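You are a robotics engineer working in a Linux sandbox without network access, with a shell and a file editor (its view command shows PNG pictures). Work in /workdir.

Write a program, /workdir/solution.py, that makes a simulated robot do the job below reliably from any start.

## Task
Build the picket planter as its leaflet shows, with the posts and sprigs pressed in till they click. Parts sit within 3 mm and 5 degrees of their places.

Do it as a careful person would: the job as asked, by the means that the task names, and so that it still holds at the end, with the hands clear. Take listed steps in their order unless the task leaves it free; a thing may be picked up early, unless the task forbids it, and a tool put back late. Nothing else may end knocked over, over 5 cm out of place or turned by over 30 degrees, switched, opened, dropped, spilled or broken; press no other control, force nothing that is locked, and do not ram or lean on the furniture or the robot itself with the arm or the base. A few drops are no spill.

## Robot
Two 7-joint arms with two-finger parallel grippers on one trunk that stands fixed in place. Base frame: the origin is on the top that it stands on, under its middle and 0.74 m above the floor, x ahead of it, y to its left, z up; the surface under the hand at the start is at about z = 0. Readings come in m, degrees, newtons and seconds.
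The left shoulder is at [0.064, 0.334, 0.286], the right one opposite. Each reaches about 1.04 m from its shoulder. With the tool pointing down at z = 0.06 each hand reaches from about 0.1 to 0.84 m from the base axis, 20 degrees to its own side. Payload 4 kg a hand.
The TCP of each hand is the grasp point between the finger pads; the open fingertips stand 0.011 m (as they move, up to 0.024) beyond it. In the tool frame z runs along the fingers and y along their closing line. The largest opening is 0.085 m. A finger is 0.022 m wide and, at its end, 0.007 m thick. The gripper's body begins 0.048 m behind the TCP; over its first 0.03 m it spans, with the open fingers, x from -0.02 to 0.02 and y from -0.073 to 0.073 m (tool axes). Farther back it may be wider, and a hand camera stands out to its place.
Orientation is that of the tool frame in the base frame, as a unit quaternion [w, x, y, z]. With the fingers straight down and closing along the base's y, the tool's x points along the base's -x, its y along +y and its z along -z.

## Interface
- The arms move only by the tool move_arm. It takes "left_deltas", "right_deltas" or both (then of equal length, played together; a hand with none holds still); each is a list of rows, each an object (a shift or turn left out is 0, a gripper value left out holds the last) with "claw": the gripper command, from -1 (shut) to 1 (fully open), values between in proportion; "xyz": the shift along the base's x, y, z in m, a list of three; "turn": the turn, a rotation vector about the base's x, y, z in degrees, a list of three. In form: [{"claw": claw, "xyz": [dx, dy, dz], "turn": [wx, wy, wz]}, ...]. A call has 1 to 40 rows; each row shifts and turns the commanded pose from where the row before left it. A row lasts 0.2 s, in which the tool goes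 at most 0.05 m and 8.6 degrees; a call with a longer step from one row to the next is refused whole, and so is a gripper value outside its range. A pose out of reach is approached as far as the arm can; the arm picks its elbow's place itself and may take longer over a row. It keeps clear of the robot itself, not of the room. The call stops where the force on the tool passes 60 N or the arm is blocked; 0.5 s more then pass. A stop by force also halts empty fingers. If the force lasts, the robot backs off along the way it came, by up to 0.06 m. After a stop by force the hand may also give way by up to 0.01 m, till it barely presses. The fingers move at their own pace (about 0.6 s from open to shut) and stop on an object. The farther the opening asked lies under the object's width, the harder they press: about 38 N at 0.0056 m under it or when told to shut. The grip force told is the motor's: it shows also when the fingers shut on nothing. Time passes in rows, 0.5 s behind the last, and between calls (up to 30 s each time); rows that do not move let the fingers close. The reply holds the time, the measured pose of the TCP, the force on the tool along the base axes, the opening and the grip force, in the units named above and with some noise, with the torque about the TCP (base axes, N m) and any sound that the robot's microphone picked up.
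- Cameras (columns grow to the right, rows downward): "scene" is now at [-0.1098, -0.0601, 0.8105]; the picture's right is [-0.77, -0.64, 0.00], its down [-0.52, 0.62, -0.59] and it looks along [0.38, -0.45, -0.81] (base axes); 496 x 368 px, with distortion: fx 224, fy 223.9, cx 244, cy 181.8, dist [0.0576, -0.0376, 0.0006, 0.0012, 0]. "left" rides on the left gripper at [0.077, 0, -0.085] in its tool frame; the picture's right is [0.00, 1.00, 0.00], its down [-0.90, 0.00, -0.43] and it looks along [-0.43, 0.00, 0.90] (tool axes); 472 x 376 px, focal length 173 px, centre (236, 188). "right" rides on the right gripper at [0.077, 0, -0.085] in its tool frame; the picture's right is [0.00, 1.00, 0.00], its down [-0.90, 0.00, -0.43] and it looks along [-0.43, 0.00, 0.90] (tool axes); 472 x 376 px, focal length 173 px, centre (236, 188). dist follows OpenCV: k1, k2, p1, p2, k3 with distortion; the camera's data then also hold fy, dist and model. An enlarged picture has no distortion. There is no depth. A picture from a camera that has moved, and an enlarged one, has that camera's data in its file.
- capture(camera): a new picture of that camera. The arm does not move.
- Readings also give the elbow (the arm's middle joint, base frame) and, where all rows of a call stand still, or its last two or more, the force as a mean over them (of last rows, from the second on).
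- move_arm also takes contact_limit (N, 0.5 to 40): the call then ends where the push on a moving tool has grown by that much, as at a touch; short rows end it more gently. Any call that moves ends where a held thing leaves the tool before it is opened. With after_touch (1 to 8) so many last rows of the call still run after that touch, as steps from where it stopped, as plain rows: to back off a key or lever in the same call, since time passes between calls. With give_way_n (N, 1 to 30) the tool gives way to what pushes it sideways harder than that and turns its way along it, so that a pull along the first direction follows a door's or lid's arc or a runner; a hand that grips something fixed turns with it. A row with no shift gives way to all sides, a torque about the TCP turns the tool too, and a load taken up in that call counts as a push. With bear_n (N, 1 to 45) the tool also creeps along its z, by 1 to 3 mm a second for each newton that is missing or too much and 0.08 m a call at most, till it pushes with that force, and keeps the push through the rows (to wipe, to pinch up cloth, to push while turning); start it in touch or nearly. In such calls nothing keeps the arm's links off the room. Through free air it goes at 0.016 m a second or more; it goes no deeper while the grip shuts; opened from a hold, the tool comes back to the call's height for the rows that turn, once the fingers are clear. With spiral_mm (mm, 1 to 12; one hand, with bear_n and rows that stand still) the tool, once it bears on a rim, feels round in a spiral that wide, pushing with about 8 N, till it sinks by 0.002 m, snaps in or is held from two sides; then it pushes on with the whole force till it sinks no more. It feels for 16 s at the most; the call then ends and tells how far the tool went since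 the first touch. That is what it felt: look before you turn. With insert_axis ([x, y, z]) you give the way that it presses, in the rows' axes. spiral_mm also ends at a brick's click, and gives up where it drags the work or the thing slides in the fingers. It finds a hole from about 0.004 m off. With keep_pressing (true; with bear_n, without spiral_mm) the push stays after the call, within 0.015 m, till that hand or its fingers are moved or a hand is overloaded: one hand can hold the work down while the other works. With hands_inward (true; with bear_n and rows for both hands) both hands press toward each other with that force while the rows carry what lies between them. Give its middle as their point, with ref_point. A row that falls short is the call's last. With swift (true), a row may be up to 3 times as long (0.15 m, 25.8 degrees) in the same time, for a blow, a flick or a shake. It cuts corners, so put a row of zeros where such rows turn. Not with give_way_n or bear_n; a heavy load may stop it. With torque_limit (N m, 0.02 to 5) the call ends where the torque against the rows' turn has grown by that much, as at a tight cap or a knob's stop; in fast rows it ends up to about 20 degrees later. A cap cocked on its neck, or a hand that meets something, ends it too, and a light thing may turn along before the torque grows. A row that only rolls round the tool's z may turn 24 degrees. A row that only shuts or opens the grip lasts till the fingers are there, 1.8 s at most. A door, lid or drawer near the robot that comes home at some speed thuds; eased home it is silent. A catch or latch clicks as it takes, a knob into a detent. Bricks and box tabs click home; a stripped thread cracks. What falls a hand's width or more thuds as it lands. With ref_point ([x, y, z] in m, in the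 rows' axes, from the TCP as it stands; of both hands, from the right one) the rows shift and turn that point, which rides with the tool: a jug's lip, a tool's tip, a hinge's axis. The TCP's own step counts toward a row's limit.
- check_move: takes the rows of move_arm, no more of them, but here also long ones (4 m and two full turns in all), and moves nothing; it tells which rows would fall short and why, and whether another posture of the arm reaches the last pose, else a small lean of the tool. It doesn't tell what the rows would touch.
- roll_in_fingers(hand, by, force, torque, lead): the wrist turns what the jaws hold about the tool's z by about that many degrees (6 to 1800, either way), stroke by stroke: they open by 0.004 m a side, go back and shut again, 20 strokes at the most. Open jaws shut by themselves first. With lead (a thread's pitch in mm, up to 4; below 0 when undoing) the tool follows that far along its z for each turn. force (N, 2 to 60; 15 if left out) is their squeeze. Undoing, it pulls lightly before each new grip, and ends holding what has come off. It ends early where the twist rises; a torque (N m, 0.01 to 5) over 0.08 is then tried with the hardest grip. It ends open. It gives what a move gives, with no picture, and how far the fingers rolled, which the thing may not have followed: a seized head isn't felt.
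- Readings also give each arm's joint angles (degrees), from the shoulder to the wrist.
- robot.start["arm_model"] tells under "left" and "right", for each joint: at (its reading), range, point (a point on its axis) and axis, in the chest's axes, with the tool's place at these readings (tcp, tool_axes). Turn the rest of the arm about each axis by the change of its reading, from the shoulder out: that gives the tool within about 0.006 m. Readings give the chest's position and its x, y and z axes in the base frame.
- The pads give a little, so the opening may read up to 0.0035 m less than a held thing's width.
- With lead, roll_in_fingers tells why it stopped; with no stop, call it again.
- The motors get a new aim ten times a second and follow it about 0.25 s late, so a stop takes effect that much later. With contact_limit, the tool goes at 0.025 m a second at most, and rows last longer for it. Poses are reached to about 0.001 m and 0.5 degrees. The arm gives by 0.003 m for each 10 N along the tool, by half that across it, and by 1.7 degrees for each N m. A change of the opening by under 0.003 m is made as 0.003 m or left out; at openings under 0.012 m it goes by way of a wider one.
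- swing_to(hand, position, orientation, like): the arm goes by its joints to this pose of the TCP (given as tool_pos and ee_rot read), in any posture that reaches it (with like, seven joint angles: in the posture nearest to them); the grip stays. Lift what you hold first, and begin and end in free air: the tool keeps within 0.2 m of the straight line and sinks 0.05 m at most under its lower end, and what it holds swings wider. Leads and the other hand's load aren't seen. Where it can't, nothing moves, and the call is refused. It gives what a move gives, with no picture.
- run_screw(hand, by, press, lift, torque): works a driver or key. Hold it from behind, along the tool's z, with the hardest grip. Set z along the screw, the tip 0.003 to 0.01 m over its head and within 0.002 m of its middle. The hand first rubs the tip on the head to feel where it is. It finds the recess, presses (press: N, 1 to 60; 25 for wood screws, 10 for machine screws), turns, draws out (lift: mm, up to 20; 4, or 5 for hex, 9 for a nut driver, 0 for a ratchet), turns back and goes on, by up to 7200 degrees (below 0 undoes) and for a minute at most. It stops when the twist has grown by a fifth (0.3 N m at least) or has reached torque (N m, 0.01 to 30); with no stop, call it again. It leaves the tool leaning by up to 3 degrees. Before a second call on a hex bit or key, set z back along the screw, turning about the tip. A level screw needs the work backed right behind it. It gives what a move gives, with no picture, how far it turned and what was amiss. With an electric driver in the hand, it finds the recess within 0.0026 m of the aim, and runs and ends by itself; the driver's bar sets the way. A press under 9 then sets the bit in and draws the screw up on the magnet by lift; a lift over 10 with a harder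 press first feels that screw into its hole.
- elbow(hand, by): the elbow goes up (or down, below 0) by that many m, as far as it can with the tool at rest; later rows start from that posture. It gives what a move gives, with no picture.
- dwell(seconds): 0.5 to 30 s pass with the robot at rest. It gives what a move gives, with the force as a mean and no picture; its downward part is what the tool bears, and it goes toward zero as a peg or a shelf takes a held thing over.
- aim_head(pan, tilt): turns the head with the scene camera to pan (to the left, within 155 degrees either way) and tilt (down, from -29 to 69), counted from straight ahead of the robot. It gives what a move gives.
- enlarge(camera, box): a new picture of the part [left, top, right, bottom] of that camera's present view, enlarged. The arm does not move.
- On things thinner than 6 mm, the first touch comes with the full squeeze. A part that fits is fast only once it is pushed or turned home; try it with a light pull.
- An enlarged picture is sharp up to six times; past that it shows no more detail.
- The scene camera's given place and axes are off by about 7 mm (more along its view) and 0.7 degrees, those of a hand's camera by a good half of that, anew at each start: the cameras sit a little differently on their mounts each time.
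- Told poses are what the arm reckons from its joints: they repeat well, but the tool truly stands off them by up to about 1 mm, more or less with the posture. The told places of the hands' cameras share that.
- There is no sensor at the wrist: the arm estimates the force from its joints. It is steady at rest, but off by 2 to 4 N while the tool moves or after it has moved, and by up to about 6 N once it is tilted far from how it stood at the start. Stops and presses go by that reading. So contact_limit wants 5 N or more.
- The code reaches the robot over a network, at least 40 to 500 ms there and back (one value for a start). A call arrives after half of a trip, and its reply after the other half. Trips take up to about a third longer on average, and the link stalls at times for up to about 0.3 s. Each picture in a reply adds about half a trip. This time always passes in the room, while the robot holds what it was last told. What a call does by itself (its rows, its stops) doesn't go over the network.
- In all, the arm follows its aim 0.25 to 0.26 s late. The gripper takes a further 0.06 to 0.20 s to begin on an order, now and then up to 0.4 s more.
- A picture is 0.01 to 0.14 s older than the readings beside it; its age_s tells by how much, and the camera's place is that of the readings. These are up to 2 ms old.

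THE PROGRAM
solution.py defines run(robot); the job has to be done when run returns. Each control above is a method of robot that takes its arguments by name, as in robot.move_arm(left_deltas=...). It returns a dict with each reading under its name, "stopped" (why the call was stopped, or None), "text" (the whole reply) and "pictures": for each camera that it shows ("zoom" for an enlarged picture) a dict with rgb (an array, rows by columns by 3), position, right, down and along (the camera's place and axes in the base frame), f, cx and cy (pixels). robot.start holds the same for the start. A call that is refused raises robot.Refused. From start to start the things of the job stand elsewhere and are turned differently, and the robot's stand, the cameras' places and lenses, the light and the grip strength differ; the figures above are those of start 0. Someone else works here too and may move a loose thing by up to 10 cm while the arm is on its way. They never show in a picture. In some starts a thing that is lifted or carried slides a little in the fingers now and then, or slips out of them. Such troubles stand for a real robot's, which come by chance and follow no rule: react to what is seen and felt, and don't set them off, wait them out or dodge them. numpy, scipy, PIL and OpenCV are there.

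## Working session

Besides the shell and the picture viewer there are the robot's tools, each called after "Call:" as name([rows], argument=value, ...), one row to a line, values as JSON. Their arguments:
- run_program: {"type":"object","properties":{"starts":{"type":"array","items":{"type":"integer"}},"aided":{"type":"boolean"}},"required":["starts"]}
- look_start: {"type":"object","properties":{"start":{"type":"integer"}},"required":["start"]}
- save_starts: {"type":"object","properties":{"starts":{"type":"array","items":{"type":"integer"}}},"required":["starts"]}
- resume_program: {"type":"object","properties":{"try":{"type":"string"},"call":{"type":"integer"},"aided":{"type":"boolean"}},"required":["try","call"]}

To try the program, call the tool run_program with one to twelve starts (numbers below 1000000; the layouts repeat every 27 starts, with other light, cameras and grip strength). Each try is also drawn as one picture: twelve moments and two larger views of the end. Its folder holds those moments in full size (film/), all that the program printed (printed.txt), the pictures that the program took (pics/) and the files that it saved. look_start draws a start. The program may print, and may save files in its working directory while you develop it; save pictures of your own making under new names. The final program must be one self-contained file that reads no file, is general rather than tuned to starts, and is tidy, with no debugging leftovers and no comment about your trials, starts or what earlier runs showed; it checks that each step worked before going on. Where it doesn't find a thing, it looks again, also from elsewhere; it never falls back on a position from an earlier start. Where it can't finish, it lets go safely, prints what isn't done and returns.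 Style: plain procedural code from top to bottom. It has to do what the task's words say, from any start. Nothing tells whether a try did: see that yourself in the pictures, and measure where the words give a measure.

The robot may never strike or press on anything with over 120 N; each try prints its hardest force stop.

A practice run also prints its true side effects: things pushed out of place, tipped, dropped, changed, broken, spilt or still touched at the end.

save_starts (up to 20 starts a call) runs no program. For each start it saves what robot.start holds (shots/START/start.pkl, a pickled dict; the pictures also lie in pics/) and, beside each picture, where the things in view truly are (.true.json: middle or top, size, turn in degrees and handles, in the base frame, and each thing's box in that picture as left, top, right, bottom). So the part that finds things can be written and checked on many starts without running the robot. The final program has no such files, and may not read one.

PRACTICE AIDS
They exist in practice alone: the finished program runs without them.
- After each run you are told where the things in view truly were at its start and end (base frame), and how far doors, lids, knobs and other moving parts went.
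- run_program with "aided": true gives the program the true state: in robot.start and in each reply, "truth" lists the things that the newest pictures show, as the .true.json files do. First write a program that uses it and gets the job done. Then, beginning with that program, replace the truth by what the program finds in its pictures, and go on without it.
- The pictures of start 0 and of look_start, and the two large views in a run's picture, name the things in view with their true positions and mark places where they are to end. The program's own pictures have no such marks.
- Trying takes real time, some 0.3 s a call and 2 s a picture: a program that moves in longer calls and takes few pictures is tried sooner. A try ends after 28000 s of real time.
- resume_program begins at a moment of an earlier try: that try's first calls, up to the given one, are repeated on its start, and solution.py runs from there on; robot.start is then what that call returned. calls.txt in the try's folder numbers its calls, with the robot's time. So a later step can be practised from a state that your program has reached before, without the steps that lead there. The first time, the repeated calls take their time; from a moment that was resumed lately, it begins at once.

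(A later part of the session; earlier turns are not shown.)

```bash
cd /workdir && cat parts/72_take.py parts/74_set.py parts/80_main.py exp/dev.py
```

```text
# ---------------------------------------------------------------- picking up, passing over and laying down

def refit(job, part, views, reach=10):
    """Fits a loose part to new views near where it was; gives the share of its edges that fit."""
    kind, frame = part["kind"], part["frame"]
    for view in views:
        view["hiders"] = placed_pieces(job["base"], planter_shape(job)["pieces"])
    if kind not in SPRIG_LEAVES:
        tip = 1.5 if "slot" in part else 4
        frame, share = fit_shape(MODELS[kind]["shape"], frame, views, (reach, reach, tip, tip, tip, reach * 0.6), pose(carry(frame, MODELS[kind]["middle"])))
    elif is_upright(part):
        frame, share = fit_sprig(views, kind, frame, (6, 6, 4, 3, 3))
    else:
        frame, share = fit_lying(views, kind, frame, reach)
    if share > GOOD_FIT:
        part["frame"] = frame
    return share


def study(job, hand, part):
    """Looks closely at a part that lies, a little from its side; by this hand's camera if it can. Gives the view."""
    kind, middle = part["kind"], carry(part["frame"], MODELS[part["kind"]]["middle"])
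    points, side = extent(kind, part["frame"]), axes_along(Z, part["frame"][:3, 2])[:, 1]
    side = side * np.sign(side @ ((0.3, job["edge"] + 0.6, 0) - middle))
    for camera in (hand, OTHER[hand]):
        park(job, OTHER[camera])
        choices = outlooks(job, camera, points, 0.22, toward=[Z + 0.55 * side])
        if choices:
            break
    swing(job, camera, [joints for _, joints in choices[:5]])
    view = close_up(job, camera, points, 0.04)
    if refit(job, part, [view], 14) < GOOD_FIT:
        raise Trouble(f"the {kind} is not where it was")
    return view


def reach_in(job, hand, tool):
    """Brings the open fingers round a part, gently."""
    travel(job, hand, backed(tool, 0.035))
    glide(job, hand, tool, 0.003, contact_limit=7)
    if np.linalg.norm(tool_pose(job, hand)[:3, 3] - tool[:3, 3]) > 0.004:
        glide(job, hand, backed(tool, 0.07))
        raise Trouble("the fingers met something on their way to the part")


def take_hold(job, hand, kind, frame, grasp):
    set_fingers(job, hand, 0)
    if not 0.5 * grasp["width"] < opening(job, hand) < grasp["width"] + 0.005:
        set_fingers(job, hand, grasp["open"])
        glide(job, hand, backed(job["aim"][hand], 0.07))
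        raise Trouble(f"the fingers did not shut on the {kind}")
    grip = inverse(tool_pose(job, hand)) @ frame
    job["held"][hand] = {"kind": kind, "grasp": grasp, "grip": shifted(grip, -carry(grip, grasp["pinch"]) * Y)}


def let_go(job, hand, back=0.07):
    """Opens the fingers a little and draws them back along their length."""
    set_fingers(job, hand, job["held"][hand]["grasp"]["open"] - 0.003)
    job["held"][hand] = None
    glide(job, hand, backed(job["aim"][hand], back), 0.015)


def pick_up(job, option):
    part, views = option["part"], []
    if not is_upright(part):
        views = [study(job, option["hand"], part)]
        option = best_pick(job, part, option["ends"], (option["give"], option["give"] + 0.003)) or option
    hand, grasp, kind, before = option["hand"], option["grasp"], part["kind"], option["frame"]
    park(job, OTHER[hand])
    set_fingers(job, hand, grasp["open"])
    job["failed"].append(option["tool"])
    go_to(job, hand, option["way"], obstacles(job, part, option["give"]) + other_arm(job, hand))
    view = close_up(job, hand, extent(kind, before), 0.035)
    if refit(job, part, views + [view], 8 if views else 10) < GOOD_FIT or fit_share(kind, part["frame"], view) < GOOD_FIT:
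        job["failed"].pop()
        raise Trouble(f"the {kind} is not where it was")
    tool = following(kind, before, part["frame"]) @ option["tool"]
    reach_in(job, hand, tool)
    take_hold(job, hand, kind, part["frame"], grasp)
    job["loose"] = [other for other in job["loose"] if other is not part]
    travel(job, hand, shifted(tool, 0.02 * Z), 0.005)
    travel(job, hand, shifted(tool, lift_for(part) * Z))
    check_hold(job, hand)
    job["failed"].pop()


def pass_over(job, giver, grasp):
    """The other hand takes the held part over, with this grasp."""
    taker, kind = OTHER[giver], job["held"][giver]["kind"]
    joints, planned, tool = plan_pass(job, giver, grasp)
    park(job, taker)
    swing(job, giver, [joints])
    before = held_frame(job, giver)
    tool = following(kind, planned, before) @ tool
    set_fingers(job, taker, grasp["open"])
    go_to(job, taker, [backed(tool, 0.08), tool])
    measure_grip(job, giver, [close_up(job, hand, extent(kind, before), 0.03) for hand in HANDS])
    frame = held_frame(job, giver)
    reach_in(job, taker, following(kind, before, frame) @ tool)
    take_hold(job, taker, kind, frame, grasp)
    let_go(job, giver)
    check_hold(job, taker)


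def lay_down(job, hand):
    """Lays the held part on a free spot of the table."""
    kind, option = job["held"][hand]["kind"], rest_option(job, hand)
    if option is None:
        raise Trouble(f"there is no free spot for the {kind}")
    park(job, OTHER[hand])
    go_to(job, hand, option["way"])
    if not glide(job, hand, shifted(option["tool"], 0.02 * Z), 0.005, contact_limit=7)["stopped"]:
        glide(job, hand, shifted(option["tool"], -0.003 * Z), 0.002, contact_limit=6)
    job["loose"].append({"kind": kind, "frame": held_frame(job, hand)})
    let_go(job, hand)


# ---------------------------------------------------------------- setting parts in

ENTRY = {"post": POST_PEG, "panel": 0.084, **dict.fromkeys(SPRIG_LEAVES, SPRIG_PEG)}


def aim_points(job, hand, place):
    hole = carry(job["base"], PLACES[place][1][:3, 3] * [0.6, 0.6, 0] + 0.04 * Z)
    return np.vstack([extent(PLACES[place][0], held_frame(job, hand)), patch(hole, 0.07)])


def aim_part(job, hand, place):
    """Sees the held part together with the planter, with both hands' cameras; gives the tool pose at which the part is home."""
    kind, frame = PLACES[place]
    own, side = (close_up(job, camera, aim_points(job, hand, place)) for camera in (hand, OTHER[hand]))
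    planter, hiders = planter_shape(job), placed_pieces(held_frame(job, hand), MODELS[kind]["shape"]["pieces"])
    base, share = fit_shape(planter, job["base"], [own, side], (5, 5, 1, 0.2, 0.2, 2), hiders=hiders, tries=500)
    if share < GOOD_FIT:
        raise Trouble("the planter is not where it was")
    job["base"] = base = levelled(base)
    for view in (own, side):
        seen, _ = fit_shape(planter, base, [view], (2, 2, 2, 0.15, 0.15, 0.3), base @ pose(frame[:3, 3] + 0.04 * Z), hiders, 100)
        view.update(frame=base @ inverse(seen) @ view["frame"], hiders=placed_pieces(base, planter["pieces"]))
    measure_grip(job, hand, [own, side])
    return following(kind, held_frame(job, hand), base @ frame) @ tool_pose(job, hand)


def press(job, hand):
    """Pushes straight down, harder step by step, till the part clicks, slides in the fingers or the push is at its limit."""
    along = tool_pose(job, hand)[:3, 2]
    idle, height = force(job, hand)[2], tool_pose(job, hand)[2, 3]
    for _ in range(14):
        if job["clicked"] or force(job, hand)[2] - idle > 44 or tool_pose(job, hand)[2, 3] < height - 0.006:
            break
        if glide(job, hand, shifted(job["aim"][hand], -0.0008 * (Z + along * along[2])), 0.001)["stopped"]:
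            break
    glide(job, hand, tool_pose(job, hand))


def hover(job, hand, place):
    """Brings the held part over its place, with the other hand looking on. Gives the tool pose at which it is home."""
    held = job["held"][hand]
    for _ in range(3):
        option = place_option(job, hand, place, held["grasp"], obstacles(job), held["grip"])
        if option is None:
            break
        park(job, OTHER[hand])
        go_to(job, hand, option["way"])
        lowered = settle(job["arms"][hand], [joint_angles(job, hand)], option["tool"])[0][0]
        watch(job, hand, aim_points(job, hand, place), arm_solids(job["arms"][hand], lowered, carried_balls(job, hand)))
        home = aim_part(job, hand, place)
        if np.all(np.abs(pose_error(home, option["tool"])) < in_steps((9, 9, 9, 5, 5, 5))):
            return home
    raise Trouble(f"the {held['kind']} can't be set in as it is held")


def lower_in(job, hand, place, home):
    """Lowers the part into its place; where it lands on a rim, lifts it, looks again and tries a little aside."""
    kind = PLACES[place][0]
    entry = ENTRY[kind] * Z
    travel(job, hand, shifted(home, max(hover_shift(job, place)[2], ENTRY[kind] + 0.015) * Z), 0.015)
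    for attempt in range(7):
        travel(job, hand, shifted(home, entry + 0.009 * Z), 0.005, contact_limit=8)
        home = aim_part(job, hand, place)
        aside = 0.0013 * (attempt > 1) * turn(Z, 72 * 2 * attempt) @ X
        for height in (0.0055, 0.002):
            creep(job, hand, shifted(home, aside + entry + height * Z))
        if kind == "panel":
            glide(job, hand, shifted(home, aside + 0.008 * Z), 0.003, contact_limit=9)
        if kind != "panel" or tool_pose(job, hand)[2, 3] < home[2, 3] + 0.01:
            glide(job, hand, shifted(home, aside - 0.004 * Z), 0.0015, contact_limit=7)
        if tool_pose(job, hand)[2, 3] < home[2, 3] + 0.005:
            return
        glide(job, hand, shifted(home, aside + entry + 0.013 * Z), 0.01)
    raise Trouble(f"the {kind} did not go in")


def press_from_above(job, place):
    """Presses a part home with the tips of the shut fingers."""
    option = press_option(job, place)
    if option is None:
        return
    hand = option["hand"]
    park(job, OTHER[hand])
    set_fingers(job, hand, 0)
    go_to(job, hand, option["way"])
    glide(job, hand, option["way"][-1], 0.002, contact_limit=7)
    if PLACES[place][0] != "panel":
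        press(job, hand)
    glide(job, hand, option["way"][0], 0.015)


def is_seated(job, place):
    """Whether the hands' cameras see the part at its place."""
    kind, frame = PLACES[place]
    home, others = job["base"] @ frame, planter_shape(dict(job, built=[other for other in job["built"] if other != place]))
    views = [close_up(job, camera, extent(kind, home), 0.03) for camera in HANDS]
    seen, share = fit_shape(MODELS[kind]["shape"], home, views, (3, 3, 8, 1.5, 4, 1.5), hiders=placed_pieces(job["base"], others["pieces"]), tries=500)
    amiss = np.abs(extent(kind, seen) - extent(kind, home))
    return share > GOOD_FIT and amiss[:, 2].mean() < 0.002 and amiss.max() < 0.006


def set_in(job, hand, place):
    kind = PLACES[place][0]
    home = hover(job, hand, place)
    job["clicked"] = False
    lower_in(job, hand, place, home)
    if kind != "panel":
        press(job, hand)
    job["built"].append(place)
    let_go(job, hand, 0.06)
    for attempt in range(3):
        if is_seated(job, place) if kind == "panel" else job["clicked"]:
            return
        if attempt < 2:
            press_from_above(job, place)
    job["built"].remove(place)
    raise Trouble(f"the {kind} is not home")


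# ---------------------------------------------------------------- the job

def open_places(job):
    """The places still to be filled in the leaflet's present step."""
    left = [place for place in range(len(PLACES)) if place not in job["built"]]
    return [place for place in left if PLACES[place][0] == PLACES[left[0]][0]]


def next_step(job):
    """Does one thing: picks a part up, passes it to the other hand, sets it in, or lays it out of the way."""
    hand, places = holding_hand(job), open_places(job)
    if hand is None:
        pick_up(job, choose_pick(job, places[0]))
        return
    held = job["held"][hand]
    for place in places if held["kind"] == PLACES[places[0]][0] else []:
        ends = place_options(job, place)
        ends = [end for end in ends if end["hand"] != hand or end["grasp"] is not held["grasp"]]
        if held["grasp"]["final"] and (direct := place_option(job, hand, place, held["grasp"], obstacles(job), held["grip"])):
            ends.append(direct)
        route = best_route(held["kind"], [{"hand": hand, "grasp": held["grasp"], "cost": 0}], ends)
        if route:
            passes = route[2]
            pass_over(job, hand, passes[0]["grasp"]) if passes else set_in(job, hand, place)
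            return
    lay_down(job, hand)


def draw_back(job, hand):
    """Gets a hand that is down among the things up into free air."""
    tool = job["aim"][hand] = tool_pose(job, hand)
    solids = obstacles(job) + other_arm(job, hand)
    if gaps(place_balls(tool, carried_balls(job, hand)), solids).min() < 0.005:
        glide(job, hand, shifted(tool, 0.1 * Z) if job["held"][hand] else backed(tool, 0.06), 0.005, contact_limit=15)


def recover(job):
    """After trouble: sees what the hands hold, and where everything is now."""
    for hand in HANDS:
        if job["held"][hand] and has_lost(job, hand):
            job["held"][hand] = None
        draw_back(job, hand)
    survey_again(job)


def build(job):
    """Goes on step by step till the planter is built, or till too much has failed since the last part went in."""
    steps, shaken = 0, False
    while open_places(job) and job["troubles"] < 10 and steps < 40:
        count = len(job["built"])
        try:
            if shaken:
                recover(job)
            if shaken and job["troubles"] % 3 == 0 and holding_hand(job):
                lay_down(job, holding_hand(job))
            shaken = False
            next_step(job)
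        except (Trouble, job["robot"].Refused) as trouble:
            print(f"Trouble: {trouble}.")
            job["troubles"], shaken = job["troubles"] + 1, True
        job["troubles"], steps = (0, 0) if len(job["built"]) > count else (job["troubles"], steps + 1)


def leave_off(job):
    """Lays down what a hand still holds, and takes both hands well away."""
    for hand in HANDS:
        try:
            draw_back(job, hand)
            if job["held"][hand] and not has_lost(job, hand):
                lay_down(job, hand)
            park(job, hand)
        except (Trouble, job["robot"].Refused) as trouble:
            print(f"Trouble: {trouble}.")


def run(robot):
    job = new_job(robot)
    try:
        first_survey(job)
        build(job)
    except (Trouble, robot.Refused) as trouble:
        print(f"Trouble: {trouble}.")
    leave_off(job)
    left = [kind for place, (kind, _) in enumerate(PLACES) if place not in job["built"]]
    print("Not done, still to be set in: " + ", ".join(left) if left else "The planter is built.")


# ======== development harness
import pickle, time, os, sys, traceback
np.set_printoptions(precision=4, suppress=True, linewidth=200)
class Spy:
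    def __init__(s, robot, calls=0):
        s.r = robot; s.calls = calls; s.start = robot.start; s.Refused = robot.Refused; s.truth = robot.start.get('truth', []); s.spent = {}; s.t = 0
    def __getattr__(s, k):
        f = getattr(s.r, k)
        def g(**a):
            s.calls += 1; t = time.time()
            if k == 'swing_to':
                rd = JOB['job']['readings']; entry = dict(n=s.calls, hand=a['hand'], start=np.array(rd[a['hand'] + '_joint angles']), like=np.array(a['like']), other=np.array(rd[OTHER[a['hand']] + '_joint angles']), end=None); SWINGS.append(entry)
            try: r = f(**a)
            except s.Refused as e:
                print('   #%d %s REFUSED %s' % (s.calls, k, e), *([entry['start'].round(0), entry['like'].round(0)] if k == 'swing_to' else [])); raise
            finally: s.spent[k] = s.spent.get(k, 0) + time.time() - t
            if k == 'swing_to':
                entry.update(end=np.array(r[a['hand'] + '_joint angles']), stopped=r.get('stopped'), dt=r['time'] - s.t, text=r['text'][:300])
                if np.abs(entry['end'] - entry['like']).max() > 12: print('   #%d OFF' % s.calls, a['hand'], entry['start'].round(0), entry['like'].round(0), entry['end'].round(0))
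            s.last = r; s.t = r.get('time', s.t)
            if r.get('pictures') and 'truth' in r: s.truth = r['truth']
            snd = r.get('heard')
            if r.get('stopped') or snd: print('   #%d %s t=%.0f stopped=%s %s' % (s.calls, k, s.t, (r.get('stopped') or '-').replace('the force on the tool changed by as much as was asked', 'touch'), snd or ''))
            return r
        return g
def snapshot(job, tag=''):
    name = 'job_%d.pkl' % job['robot'].calls
    pickle.dump({k: v for k, v in job.items() if k != 'robot'}, open(name, 'wb'))
def restore(robot, path):
    job = pickle.load(open(path, 'rb')); job.setdefault('troubles', 0); job['robot'] = Spy(robot, int(path.split('_')[-1][:-4])); JOB['job'] = job
    for h in job['held'].values():
        if h: h['grasp'] = min(GRASPS[h['kind']], key=lambda g: np.abs(g['tool'] - h['grasp']['tool']).sum() + abs(g['open'] - h['grasp']['open']))
    return job
def state(job, h):
    r = job['readings']; return '%s %s op %.4f gf %.0f F %s M %s' % (h, r[h+'_tool_pos'], r[h+'_opening'], r[h+'_grasp_force'], r[h+'_contact_force'], r[h+'_moment'])
def keep(view, name):
    pickle.dump(dict({k: v for k, v in view.items() if k not in ('colours', 'slopes', 'edge_distance')}, truth=JOB['job']['robot'].truth), open(name + '.pkl', 'wb'))
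def fr(F):
    if F is None: return 'None'
    return '%s %s' % ((F[:3, 3] * 1000).round(1), Rotation.from_matrix(F[:3, :3]).as_euler('ZYX', degrees=True).round(1))
JOB = {}; SWINGS = []
CENTRE = {'tall': .0985, 'short': .0795, 'blossom': .0825, 'post': .0525, 'panel': .049, 'base': 0.026}
def truth_of(kind, F):
    c = carry(F, [0, 0, CENTRE[kind]])
    T = [t for t in JOB['job']['robot'].truth if kind in t['name']]
    if not T: return ''
    t = min(T, key=lambda t: np.linalg.norm(c - t['centre']))
    return 'err %s tilt %s/%.0f' % ((1000 * (c - t['centre'])).round(1), t['tilt'], angle_between(F[:3, 2], Z))
def lean_of(g): return int(round(np.degrees(np.arctan2(-g['tool'][0,2],-g['tool'][2,2]))))
def opt(o): return '%s%s%d/%d' % (o['hand'][0].upper(), o['grasp']['zone'][0], lean_of(o['grasp']), 1000 * o['grasp']['open'])
def trace():
    g = globals(); T0 = time.time()
    def now(): r = JOB['job']['robot']; return '#%d t=%.0f real=%.0f' % (r.calls, r.t, time.time() - T0)
    def wrap(name, after=None, before=None):
        f = g[name]
        def w(*a, **k):
            if before: before(*a, **k)
            t = time.time(); r = f(*a, **k); JOB.setdefault('spent', {}); JOB['spent'][name] = JOB['spent'].get(name, 0) + time.time() - t
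            if after: after(r, *a, **k)
            return r
        g[name] = w
    nj = g['new_job']
    def new(robot):
        JOB['job'] = nj(Spy(robot)); return JOB['job']
    g['new_job'] = new
    wrap('close_up', lambda v, job, *a, **k: keep(v, 'v%d' % job['robot'].calls))
    wrap('refit', lambda r, part, views, *a, **k: print('  refit #%d' % JOB['job']['robot'].calls, part['kind'], fr(part['frame']), r, '%.2f' % JOB.get('share', 0), truth_of(part['kind'], part['frame'])))
    wrap('fit_shape', lambda r, *a, **k: JOB.update(share=r[1]))
    wrap('fit_part', lambda r, *a, **k: JOB.update(share=r[1]))
    wrap('fit_share', lambda r, *a, **k: print('  one view %.2f' % r))
    mg = g['measure_grip']; wrap('creep', lambda r, job, hand, T: print('   creep', ((tool_pose(job, hand) - T)[:3, 3] * 1000).round(1), rotation_between(T[:3, :3], tool_pose(job, hand)[:3, :3]).round(2)))
    def measure(job, hand, views, *a):
        g0 = job['held'][hand]['grip']; r = mg(job, hand, views, *a); h = job['held'][hand]
        print('  grip #%d' % job['robot'].calls, fr(following(h['kind'], np.eye(4), inverse(g0) @ h['grip'])), 'share %.2f op %.4f' % (r, opening(job, hand)), truth_of(h['kind'], held_frame(job, hand)))
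        return r
    g['measure_grip'] = measure
    wrap('aim_part', lambda r, job, hand, place: print('  aim', fr(job['base']), '%.2f' % JOB['share'], 'to go', ((r - tool_pose(job, hand))[:3, 3] * 1000).round(1), rotation_between(tool_pose(job, hand)[:3, :3], r[:3, :3]).round(1)))
    wrap('next_step', before=lambda job: snapshot(job))
    wrap('pick_up', before=lambda job, o: print('PICK', now(), o['part']['kind'], opt(o), 'cost %.1f give %.3f' % (o['cost'], o['give']), fr(o['frame'])))
    wrap('pass_over', before=lambda job, h, gr: print('PASS', now(), opt({'hand': OTHER[h], 'grasp': gr})))
    wrap('set_in', before=lambda job, h, p: print('SET', now(), p, opt(dict(job['held'][h], hand=h))))
    wrap('is_seated', lambda r, job, p: print('  seated', r, '%.2f' % JOB['share'], truth_of(PLACES[p][0], job['base'] @ PLACES[p][1])))
    ls = g['least_squares']
    def lsq(*a, **k):
        r = ls(*a, **k); print('  calib', len(r.fun), 'max res %.1f' % np.abs(r.fun).max()); return r
    g['least_squares'] = lsq
    wrap('lay_down', before=lambda job, h: print('LAY', now(), h))
    wrap('press_from_above', before=lambda job, p: print('PRESS', now(), p))
    wrap('recover', before=lambda job: (snapshot(job), print('RECOVER', now(), state(job, 'left'), state(job, 'right'))))
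    def stock(r, job, *a):
        print('STOCK', now(), 'base', fr(job['base']), 'rack', fr(job['rack']), 'holder', fr(job['holder']), 'edge %.3f' % job['edge'], 'missing', missing_kinds(job))
        for p in job['loose']:
            if 'slot' not in p: print('     ', p['kind'], fr(p['frame']))
    wrap('take_stock', stock); wrap('first_survey', stock)
    for name in ('find_way', 'outlooks', 'choose_pick', 'plan_pass', 'place_options', 'make_view', 'rate_postures', 'find_edges', 'climb'): wrap(name)
def summary():
    pickle.dump(SWINGS, open('swings.pkl', 'wb'))
    job = JOB['job']; r = job['robot']
    print('TIMES robot', {k: round(v) for k, v in r.spent.items()}, 'own', {k: round(v) for k, v in JOB['spent'].items()})
    if r.truth:
        try:
            look_at(job, 'right', patch(carry(job['base'], 0.08 * Z), 0.13), 0.36, slant=20); park(job, 'right')
            print('TRUE base', truth_of('base', job['base']), [truth_of(p['kind'], p['frame']) for p in built_parts(job)])
        except Trouble as e: print(e)
    print('END built', len(job['built']), 'calls', r.calls, 't %.0f' % r.t)
_run = run
def run(robot):
    trace()
    try: _run(robot)
    finally: snapshot(JOB['job']); summary()
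def fresh(robot, path):
    job = restore(robot, path); job['robot'].calls = 0
    job['readings'] = {k: v for k, v in robot.start.items() if k.startswith(HANDS)}; job['aim'] = {h: tool_pose(job, h) for h in HANDS}
    return job
def which(robot):
    import glob
    for p in glob.glob('/workdir/shots/*/start.pkl'):
        s = pickle.load(open(p, 'rb'))
        if np.allclose(s['pictures']['scene']['along'], robot.start['pictures']['scene']['along'], atol=0.004) and np.allclose(s['right_tool_pos'], robot.start['right_tool_pos'], atol=0.002): return int(p.split('/')[-2])
```

```bash
cd /workdir && cat fake.py t_plan.py t_seq.py; ls v | head -50; ls runs; nproc; free -g
```

```text
from lib import *
import lib,pickle
class Fake:
    class Refused(Exception): pass
    def __init__(s,job,refuse=(),n=0,say=True): s.job=job; s.n=n; s.refuse=refuse; s.say=say
    def out(s,hand,q):
        T=forward(s.job['arms'][hand],q[None])[0][0]; x,y,z,w=Rotation.from_matrix(T[:3,:3]).as_quat()
        return {hand+'_tool_pos':T[:3,3],hand+'_ee_rot':[w,x,y,z],hand+'_joint angles':q,'stopped':None}
    def swing_to(s,hand,position,orientation,like):
        s.n+=1; job=s.job; q=np.array(like); arm=job['arms'][hand]; line=np.linspace(joint_angles(job,hand),q,20)
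        if s.say: print(s.n,hand,q.round(0),'elbow',forward(arm,q[None])[1][0,3].round(3),'min gap %.3f'%arm_gaps(arm,line,carried_balls(job,hand),obstacles(job)+other_arm(job,hand)).min(), 'REFUSED'*(s.n in s.refuse))
        if s.n in s.refuse: raise s.Refused()
        return s.out(hand,q)
    def enlarge(s,**k): raise SystemExit
def load(path,**k):
    job=pickle.load(open(path,'rb')); job.setdefault('troubles',0); job['robot']=Fake(job,n=int(path.split('_')[-1][:-4]),**k)
    for h in job['held'].values():
        if h: h['grasp'] = min(GRASPS[h['kind']], key=lambda g: np.abs(g['tool'] - h['grasp']['tool']).sum() + abs(g['open'] - h['grasp']['open']))
    return job
from lib import *
import pickle,sys,time
print({k:len(v) for k,v in GRASPS.items()})
def lean(g): return int(round(np.degrees(np.arctan2(-g['tool'][0,2],-g['tool'][2,2]))))
def load(s):
    D=pickle.load(open(f'v/D{s}.pkl','rb')); job=D['job']; st=pickle.load(open(f'shots/{s}/start.pkl','rb'))
    job.update(edge=job['edge_fine'],readings=dict(st),held={h:None for h in HANDS},rng=np.random.default_rng(0),built=[])
    job['arms']={h:read_arm(st['arm_model'][h],np.array([0,0,0.2858])) for h in HANDS}
    job['border']=job['rack'][1,3]+0.105
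    job['loose']=[{'kind':k,'frame':job['rack']@F} for k,F in SLOTS]+[{'kind':k,'frame':F} for k,F in D['sprigs']]
    return job
def show(o): return '%s%s%d'%(o['hand'][0].upper(),o['grasp']['zone'][0],lean(o['grasp']))
if __name__=='__main__':
  for s in (sys.argv[1:] or (0,1,2,3,6,7,9,13,19,21,23,26)):
    job=load(s); out=[]; t=time.time()
    for place,(kind,F) in enumerate(PLACES):
        ends=place_options(job,place)
        parts=[p for p in job['loose'] if p['kind']==kind]
        part=parts[-1] if kind in('post','panel') else parts[0]
        starts=pick_options(job,part)
        r=best_route(kind,starts,ends)
        if r is None: out.append('%s NONE(%d,%d)'%(kind[:2],len(starts),len(ends)))
        else: out.append('%s %s>%s%s %.1f'%(kind[:2],show(r[1]),''.join(show(p)+'>' for p in r[2][:-1]),show(r[3]) if r[2] else '',r[0]))
        job['loose']=[p for p in job['loose'] if p is not part]; job['built'].append(place)
    print(s,' | '.join(out),'t %.0f'%(time.time()-t),flush=True)
from t_plan import *
for s in (sys.argv[1:] or (0,1,2,3,6,7,9,13,19,21,23,26)):
    job=load(s); job['failed']=[]; job['aim']={}; out=[]; t=time.time()
    for n in range(30):
        places=open_places(job)
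        if not places: break
        try: pick=choose_pick(job,places[0])
        except Trouble as e: out.append(str(e)); break
        part=pick['part']; job['loose']=[p for p in job['loose'] if p is not part]
        txt='%s %s/%d %.1f%s'%(part['kind'][:2],show(pick),1000*pick['grasp']['open'],pick['cost'],' give%.3f'%pick['give'] if pick['give'] else '')
        if pick['ends']: job['built'].append(places[0])
        else:
            h=pick['hand']; job['held'][h]={'kind':part['kind'],'grasp':pick['grasp'],'grip':inverse(pick['tool'])@part['frame']}
            r=rest_option(job,h)
            if r is None: out.append(txt+' NOREST'); break
            F=r['tool']@job['held'][h]['grip']; job['held'][h]=None; job['loose'].append({'kind':part['kind'],'frame':F}); txt+=' ASIDE%s %.1f'%(carry(F,MODELS[part['kind']]['middle']).round(2),r['cost'])
        out.append(txt)
    print(s,' | '.join(out),'t %.0f'%(time.time()-t),flush=True)
D0.pkl
D1.pkl
D13.pkl
D19.pkl
D2.pkl
D21.pkl
D23.pkl
D26.pkl
D3.pkl
D6.pkl
D7.pkl
D9.pkl
E0.pkl
a.png
b.png
m0.png
m1.png
m2.png
p1.txt
p2.txt
002_start1
004_start0
005_start0
006_start0
007_start0
008_start0
009_start0
010_start0
011_start0
011_start13
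012_start0
013_start0
013_start1
013_start2
013_start3
014_start13
014_start19
014_start21
014_start23
014_start26
014_start6
014_start7
014_start9
015_start0
016_start0
017_start0
018_start0
019_start0
020_start0
021_start23
022_start0
022_start13
023_start0
023_start13
024_start0
024_start1
024_start13
024_start2
025_start1
025_start2
026_start0
026_start13
026_start3
026_start7
2
               total        used        free      shared  buff/cache   available
Mem:               3           0           3           0           0           3
Swap:              0           0           0
```

```bash
cd /workdir && grep -v REFUSED runs/026_start3/printed.txt | cut -c1-220 | head -150
```

```text
  calib 48 max res 1.6
STOCK #32 t=64 real=105 base [ 247.  -342.1    0. ] [90.3  0.   0. ] rack [ 326.8 -128.2    0. ] [4.9 0.  0. ] holder [ 315.1 -511.1    0. ] [-0.  0.  0.] edge -0.686 missing []
      short [ 159.6 -640.4    7. ] [21.  81.4 -0.9]
      short [ 190.9 -429.6   22.7] [-146.1   87.5   -1.6]
      blossom [ 140.5 -497.6    6.2] [-21.6  64.6  70.3]
      short [ 303.2 -625.5    6.6] [-12.5  80.6   1.5]
      blossom [ 384.2 -264.1    4.1] [-11.2  79.3   0.6]
      tall [ 448.4 -548.     2.5] [83.4 81.3 -3.9]
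      short [ 576.6 -589.9   13.4] [-171.7   84.5   -2.2]
PICK #32 t=64 real=110 post Rt-10/27 cost 0.2 give 0.000 [216.8 -74.3   6. ] [4.9 0.  0. ]
  refit #38 post [216.5 -74.2   5.9] [ 4.8  0.  -0.2] True 0.81 err [-0.5 -0.   0.4] tilt 0/0
  one view 0.82
SET #43 t=109 real=148 0 Rt-10/27
  grip #49 [ 0.8 -0.8 -0.3] [ 0.2 -0.4 -0.2] share 0.76 op 0.0181 err [-1.2 -0.4  0.9] tilt 1/1
  aim [ 247.1 -341.8    0. ] [90.3  0.   0. ] 0.76 to go [  0.6   0.6 -59.9] [ 0.6 -0.1 -0.4]
  grip #53 [-0.2 -0.2 -0.2] [-0.3  0.1  0.2] share 0.70 op 0.0181 err [-1.1 -0.4 -0. ] tilt 0/0
  aim [ 246.9 -341.8    0. ] [90.3  0.   0. ] 0.70 to go [  0.6   0.2 -23. ] [-0.2  0.2  0.5]
   creep [-0.2 -0.2  0.3] [-0.08  0.23 -0.12]
   creep [ 0.4 -0.  -0.1] [ 0.31 -0.22  0.42]
   #56 move_arm t=130 stopped=stopped in row 7 (right hand): touch; the commanded pose now lies on the row's line, as far along as the tool got 
  grip #60 [-0.1 -0.2 -0.5] [ 0.1 -0.1 -0.2] share 0.71 op 0.0181 err [-0.9 -0.1  0.3] tilt 0/0
  aim [ 247.  -341.6    0. ] [90.3  0.   0. ] 0.71 to go [ -0.6   0.1 -22.3] [-0.2  0.1 -0.5]
   creep [-0.1  0.1  0.1] [-0.17  0.37 -0.06]
   creep [-0.4  0.1 -0.1] [-0.17 -0.33 -0.07]
   #63 move_arm t=137 stopped=stopped in row 14 (right hand): touch; the commanded pose now lies on the row's line, as far along as the tool got 
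   #68 move_arm t=142 stopped=- snap
PICK #71 t=146 real=210 post Lt-10/27 cost 0.3 give 0.000 [ 223.9 -158.     6. ] [4.9 0.  0. ]
  refit #77 post [ 222.6 -157.3    5.9] [ 4.8  0.  -0. ] True 0.67 err [-1.4 -0.3  0.4] tilt 0/0
  one view 0.66
SET #82 t=167 real=233 1 Lt-10/27
  grip #87 [-1.7 -0.3  0.2] [ 0.2  0.2 -0.1] share 0.75 op 0.0181 err [-1.8 -0.1  1. ] tilt 0/0
  aim [ 246.5 -341.6    0. ] [90.4  0.   0. ] 0.75 to go [  0.7   0.1 -60. ] [-0.  -0.1 -0.1]
  grip #91 [ 0.  -0.7  0. ] [-0.3  0.  -0.2] share 0.76 op 0.0181 err [-1.3 -0.2  0.4] tilt 0/0
  aim [ 246.7 -341.7    0. ] [90.5  0.   0. ] 0.76 to go [  0.4   0.1 -22.4] [-0.  -0.1  0.2]
   creep [-0.2 -0.4  0.4] [-0.16  0.08 -0.17]
   creep [0.6 0.1 0.1] [-0.16  0.08 -0.17]
   #94 move_arm t=184 stopped=stopped in row 8 (left hand): touch; the commanded pose now lies on the row's line, as far along as the tool got 
  grip #98 [-0.2  0.1  0. ] [0.2 0.  0. ] share 0.76 op 0.0181 err [-1.4  0.  -0. ] tilt 0/0
  aim [ 246.7 -341.9    0. ] [90.5  0.   0. ] 0.76 to go [ -0.6  -0.4 -23. ] [-0.  -0.1  0. ]
   creep [-0.2 -0.3  0.8] [-0.14 -0.01  0.54]
   creep [-0.1  0.2 -0.1] [ 0.26 -0.29  0.07]
   #101 move_arm t=191 stopped=stopped in row 12 (left hand): touch; the commanded pose now lies on the row's line, as far along as the tool got 
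   #108 move_arm t=198 stopped=- snap
PICK #111 t=201 real=293 post Lt-20/27 cost 0.3 give 0.000 [ 227.5 -199.8    6. ] [4.9 0.  0. ]
  refit #115 post [ 224.7 -200.     5.8] [ 4.6  0.  -0.5] True 0.79 err [-1.3 -0.4  0.3] tilt 0/1
  one view 0.79
SET #120 t=219 real=314 2 Lt-20/27
  grip #124 [-1.4 -0.1 -0.1] [ 0.1 -0.1  0.2] share 0.79 op 0.0181 err [-1.6 -0.1  0.1] tilt 0/0
  aim [ 246.4 -341.9    0. ] [90.3  0.   0. ] 0.79 to go [  1.6   0.9 -60.1] [-0.2 -0.  -0.3]
  grip #128 [-0.1  0.2  0.1] [-0.2  0.   0.1] share 0.73 op 0.0181 err [-2.  -0.1  0.2] tilt 1/0
  aim [ 246.5 -341.9    0. ] [90.3  0.   0. ] 0.73 to go [  0.1  -0.  -22.2] [-0.2 -0.1  0.2]
   creep [ 0.1 -0.4  1.4] [0.09 0.06 0.28]
   creep [-0.6  0.4 -1.1] [-0.23 -0.37 -0.3 ]
   #131 move_arm t=233 stopped=stopped in row 7 (left hand): touch; the commanded pose now lies on the row's line, as far along as the tool got 
  grip #135 [-0.2 -0.  -0.1] [0.1 0.1 0. ] share 0.73 op 0.0181 err [-1.6 -0.1 -0.1] tilt 0/0
  aim [ 246.6 -341.9    0. ] [90.3  0.   0. ] 0.73 to go [ -0.   -0.3 -22.9] [0.2 0.2 0.2]
   creep [ 0.  -0.3  0.1] [ 0.22  0.18 -0.15]
   creep [-0.4  0.2  0. ] [-0.11 -0.2   0.49]
   #139 move_arm t=242 stopped=- snap
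PICK #142 t=245 real=362 post Rt-30/27 cost 0.9 give 0.000 [ 220.4 -116.1    6. ] [4.9 0.  0. ]
  refit #147 post [ 218.5 -116.3    5.8] [ 4.8  0.3 -0.2] True 0.78 err [-0.2 -0.2  0.3] tilt 0/0
  one view 0.77
SET #152 t=264 real=382 3 Rt-30/27
  grip #160 [ 1.4 -0.3 -0.8] [ 0.  -0.5  0.1] share 0.80 op 0.0181 err [-0.3 -0.2 -0.2] tilt 0/0
  aim [ 247.9 -341.8    0. ] [90.5  0.   0. ] 0.80 to go [  2.    0.4 -58.8] [ 0.4  0.2 -0.1]
  grip #164 [ 0.  -0.1  0. ] [-0.2  0.  -0. ] share 0.78 op 0.0181 err [ 0.  -0.2 -0.4] tilt 0/0
  aim [ 247.9 -342.     0. ] [90.5  0.   0. ] 0.78 to go [ -0.7  -0.3 -22.6] [-0.1 -0.1  0.1]
   creep [-1.   0.2  0.6] [-0.03  0.22 -0.04]
   creep [ 0.9 -0.5  0.2] [-0.02 -0.45 -0.06]
   #167 move_arm t=291 stopped=stopped in row 6 (right hand): touch; the commanded pose now lies on the row's line, as far along as the tool got 
  grip #171 [-0.1  0.4  0.2] [0.  0.  0.1] share 0.79 op 0.0181 err [-0.6  0.  -0.4] tilt 1/1
  aim [ 248. -342.    0.] [90.5  0.   0. ] 0.79 to go [ -0.5   0.4 -23.6] [0.  0.5 0. ]
   creep [-0.   0.1 -0.4] [-0.02  0.12 -0.  ]
   creep [ 0.2 -0.1  0.5] [-0.02  0.12 -0.  ]
   #174 move_arm t=299 stopped=stopped in row 14 (right hand): touch; the commanded pose now lies on the row's line, as far along as the tool got 
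   #179 move_arm t=304 stopped=- snap
PICK #182 t=308 real=460 panel Lt-10/20 cost 1.2 give 0.000 [ 276.9 -132.4    4. ] [94.9  0.   0. ]
  refit #188 panel [ 274.1 -132.2    4.1] [94.8 -0.1 -0.1] True 0.60 err [-1.9 -0.3  0.1] tilt 0/0
  one view 0.59
SET #193 t=333 real=487 4 Lt-10/20
Trouble: the right arm found no clear way.
RECOVER #202 t=370 real=619 left [0.1759, -0.3401, 0.2006] op 0.0080 gf 43 F [1.5, -3.2, -2.4] M [0.31, 0.36, -0.01] right [0.1166, -0.3711, 0.9757] op 0.0249 gf 0 F [-0.1, -0.3, -2.1] M [0.09, -0.19, -0.17]
STOCK #219 t=418 real=688 base [ 248.5 -342.4    0. ] [90.4  0.   0. ] rack [ 324.6 -128.7    0. ] [4.7 0.  0. ] holder [ 314.8 -510.9    0. ] [-0.1  0.   0. ] edge -0.686 missing []
      short [ 160.2 -639.9    7.8] [26.5 83.8  4.8]
      short [ 191.7 -429.3   24.5] [-157.7   88.   -12.9]
      blossom [ 383.8 -263.     4.2] [58.2 63.  68.6]
      tall [ 446.9 -548.5   11.5] [112.5  87.6  25.7]
      short [ 302.7 -624.1   10.7] [-8.4 84.4  6. ]
      short [ 572.9 -587.2   32.8] [  17.4   82.4 -175. ]
      blossom [ 140.9 -497.3    5.5] [-23.6  64.3  68.3]
SET #219 t=418 real=688 4 Lt-10/20
Trouble: the right arm found no clear way.
RECOVER #272 t=512 real=858 left [0.1763, -0.3402, 0.2003] op 0.0080 gf 43 F [3.8, -1.4, -3.0] M [0.25, 0.65, 0.03] right [-0.3127, -0.2217, 1.2452] op 0.0249 gf 0 F [-4.1, -4.0, 0.9] M [-0.48, 0.39, -0.51]
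STOCK #293 t=559 real=940 base [ 247.9 -342.1    0. ] [90.3  0.   0. ] rack [ 324.3 -128.1    0. ] [4.7 0.  0. ] holder [ 314.1 -510.6    0. ] [-0.  0.  0.] edge -0.686 missing []
      short [ 159.8 -639.8    5.1] [21.2 79.4 -1. ]
      tall [ 446.9 -548.7   11.7] [80.6 86.9 -6.3]
      blossom [ 383.8 -263.3    4.3] [56.9 63.8 66.9]
      short [ 190.9 -429.3   25.2] [-76.4  89.8  69. ]
      short [ 302.  -623.6    8.3] [-13.9  84.9   1. ]
      short [ 570.7 -584.5   55.4] [  16.    75.9 -177.2]
      blossom [ 139.7 -498.     2.2] [-155.9   62.6  -60.3]
SET #293 t=559 real=940 4 Lt-10/20
Trouble: the right arm found no clear way.
RECOVER #352 t=635 real=1073 left [0.1757, -0.3403, 0.2002] op 0.0080 gf 43 F [3.2, -2.0, -1.5] M [0.33, 0.64, 0.02] right [0.3597, -0.4298, 0.7061] op 0.0249 gf 0 F [-0.2, -0.6, -2.7] M [0.18, -0.27, -0.15]
STOCK #370 t=680 real=1142 base [ 248.2 -342.1    0. ] [90.5  0.   0. ] rack [ 324.6 -128.2    0. ] [4.7 0.  0. ] holder [ 314.8 -510.7    0. ] [0. 0. 0.] edge -0.686 missing []
      short [ 192.4 -429.8   29.6] [  35.3   84.  -178.8]
      blossom [ 140.1 -498.2    6.9] [-15.9  65.3  76.7]
      blossom [ 384.  -263.1    4.3] [-81.1  64.3 -66.7]
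      short [ 159.1 -640.9    7.4] [20.1 84.9 -1.8]
      short [ 575.4 -588.4   18.8] [-170.6   84.5   -1.1]
      short [ 302.4 -625.4    7.8] [-10.4  82.    3.1]
      tall [ 447.8 -548.9    4.6] [91.  82.3  3.7]
LAY #370 t=680 real=1142 left
   #380 move_arm t=723 stopped=stopped in row 12 (left hand): touch; the commanded pose now lies on the row's line, as far along as the tool got 
PICK #382 t=726 real=1207 panel Lt-20/20 cost 2.2 give 0.000 [ 374.5 -124.1    4. ] [94.7  0.   0. ]
  refit #395 panel [ 373.5 -124.4    4.1] [94.8  0.1  0. ] True 0.74 err [-1.5 -1.4  0.1] tilt 0/0
  one view 0.73
SET #400 t=769 real=1248 4 Lt-20/20
Trouble: the right arm found no clear way.
RECOVER #632 t=1095 real=1759 left [0.1762, -0.3391, 0.2001] op 0.0080 gf 43 F [0.5, -1.2, -2.2] M [-0.02, 0.23, -0.02] right [0.2221, -0.3373, 0.6766] op 0.0249 gf 0 F [-0.3, 1.2, -0.3] M [-0.06, -0.04, -0.12]
STOCK #653 t=1164 real=1872 base [ 248.  -342.6    0. ] [90.3  0.   0. ] rack [ 324. -129.    0.] [4.8 0.  0. ] holder [ 315.1 -510.6    0. ] [-0.  0.  0.] edge -0.686 missing ['panel']
      short [ 158.8 -641.9    7.5] [20.8 83.6 -1.6]
      short [ 303.5 -625.3    5.9] [-17.3  80.1  -3.3]
      short [ 577.2 -588.9   21.2] [-19.2  89.9 149.5]
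      blossom [ 140.8 -497.8    6.9] [-20.3  65.2  72.2]
      short [ 191.4 -429.4   24.6] [-148.2   89.5   -3.1]
      blossom [ 383.7 -263.8    6.5] [-79.   64.4 -65.2]
      tall [ 445.2 -550.9   10.4] [96.6 87.1 11.2]
STOCK #666 t=1204 real=1946 base [ 247.7 -342.6    0. ] [90.4  0.   0. ] rack [ 324.2 -128.7    0. ] [4.8 0.  0. ] holder [ 315.1 -510.8    0. ] [-0.1  0.   0. ] edge -0.686 missing ['panel']
      blossom [ 383.4 -262.7    9.2] [64.  63.5 74.9]
      short [ 159.7 -640.6    5.4] [30.5 80.4  8.3]
      blossom [ 140.3 -497.9    4.4] [-95.9  78.9  -2.5]
      short [ 191.1 -429.4   25.4] [169.8  89.3 -45.1]
      short [ 576.6 -589.2   21.3] [-173.7   88.5   -4.5]
      short [ 303.6 -624.5    9.7] [-8.7 84.8  6.4]
      tall [ 447.4 -549.7    7.2] [81.5 83.3 -5.6]
SET #666 t=1204 real=1947 4 Lt-20/20
Trouble: the right arm found no clear way.
RECOVER #885 t=1473 real=2345 left [0.1768, -0.3393, 0.2004] op 0.0080 gf 43 F [0.4, -1.5, -1.7] M [0.2, 0.05, -0.11] right [0.4131, -0.2921, 0.5736] op 0.0249 gf 0 F [0.2, -0.5, -2.9] M [0.01, -0.35, -0.02]
STOCK #902 t=1517 real=2430 base [ 247.8 -342.5    0. ] [90.3  0.   0. ] rack [ 323.7 -129.3    0. ] [4.7 0.  0. ] holder [ 314.3 -511.     0. ] [-0.1  0.   0. ] edge -0.686 missing []
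      short [ 158.6 -639.2    8.8] [26.  82.6  4.6]
      short [ 191.1 -430.4   26.8] [ 13.9  88.5 159.7]
      blossom [ 139.8 -496.8    8. ] [-19.   65.1  73.1]
      short [ 573.4 -590.3   19.4] [177.9  83.2 -11.3]
      short [ 302.2 -624.5    8.2] [-10.2  83.7   4.6]
      blossom [ 383.5 -263.5    4.8] [58.1 64.1 68.5]
      tall [ 446.4 -548.4    6.2] [86.6 83.7 -0.1]
      panel [  97.3 -207.7    6. ] [-106.5   -1.3   90. ]
SET #902 t=1517 real=2430 4 Lt-20/20
Trouble: the right arm found no clear way.
```

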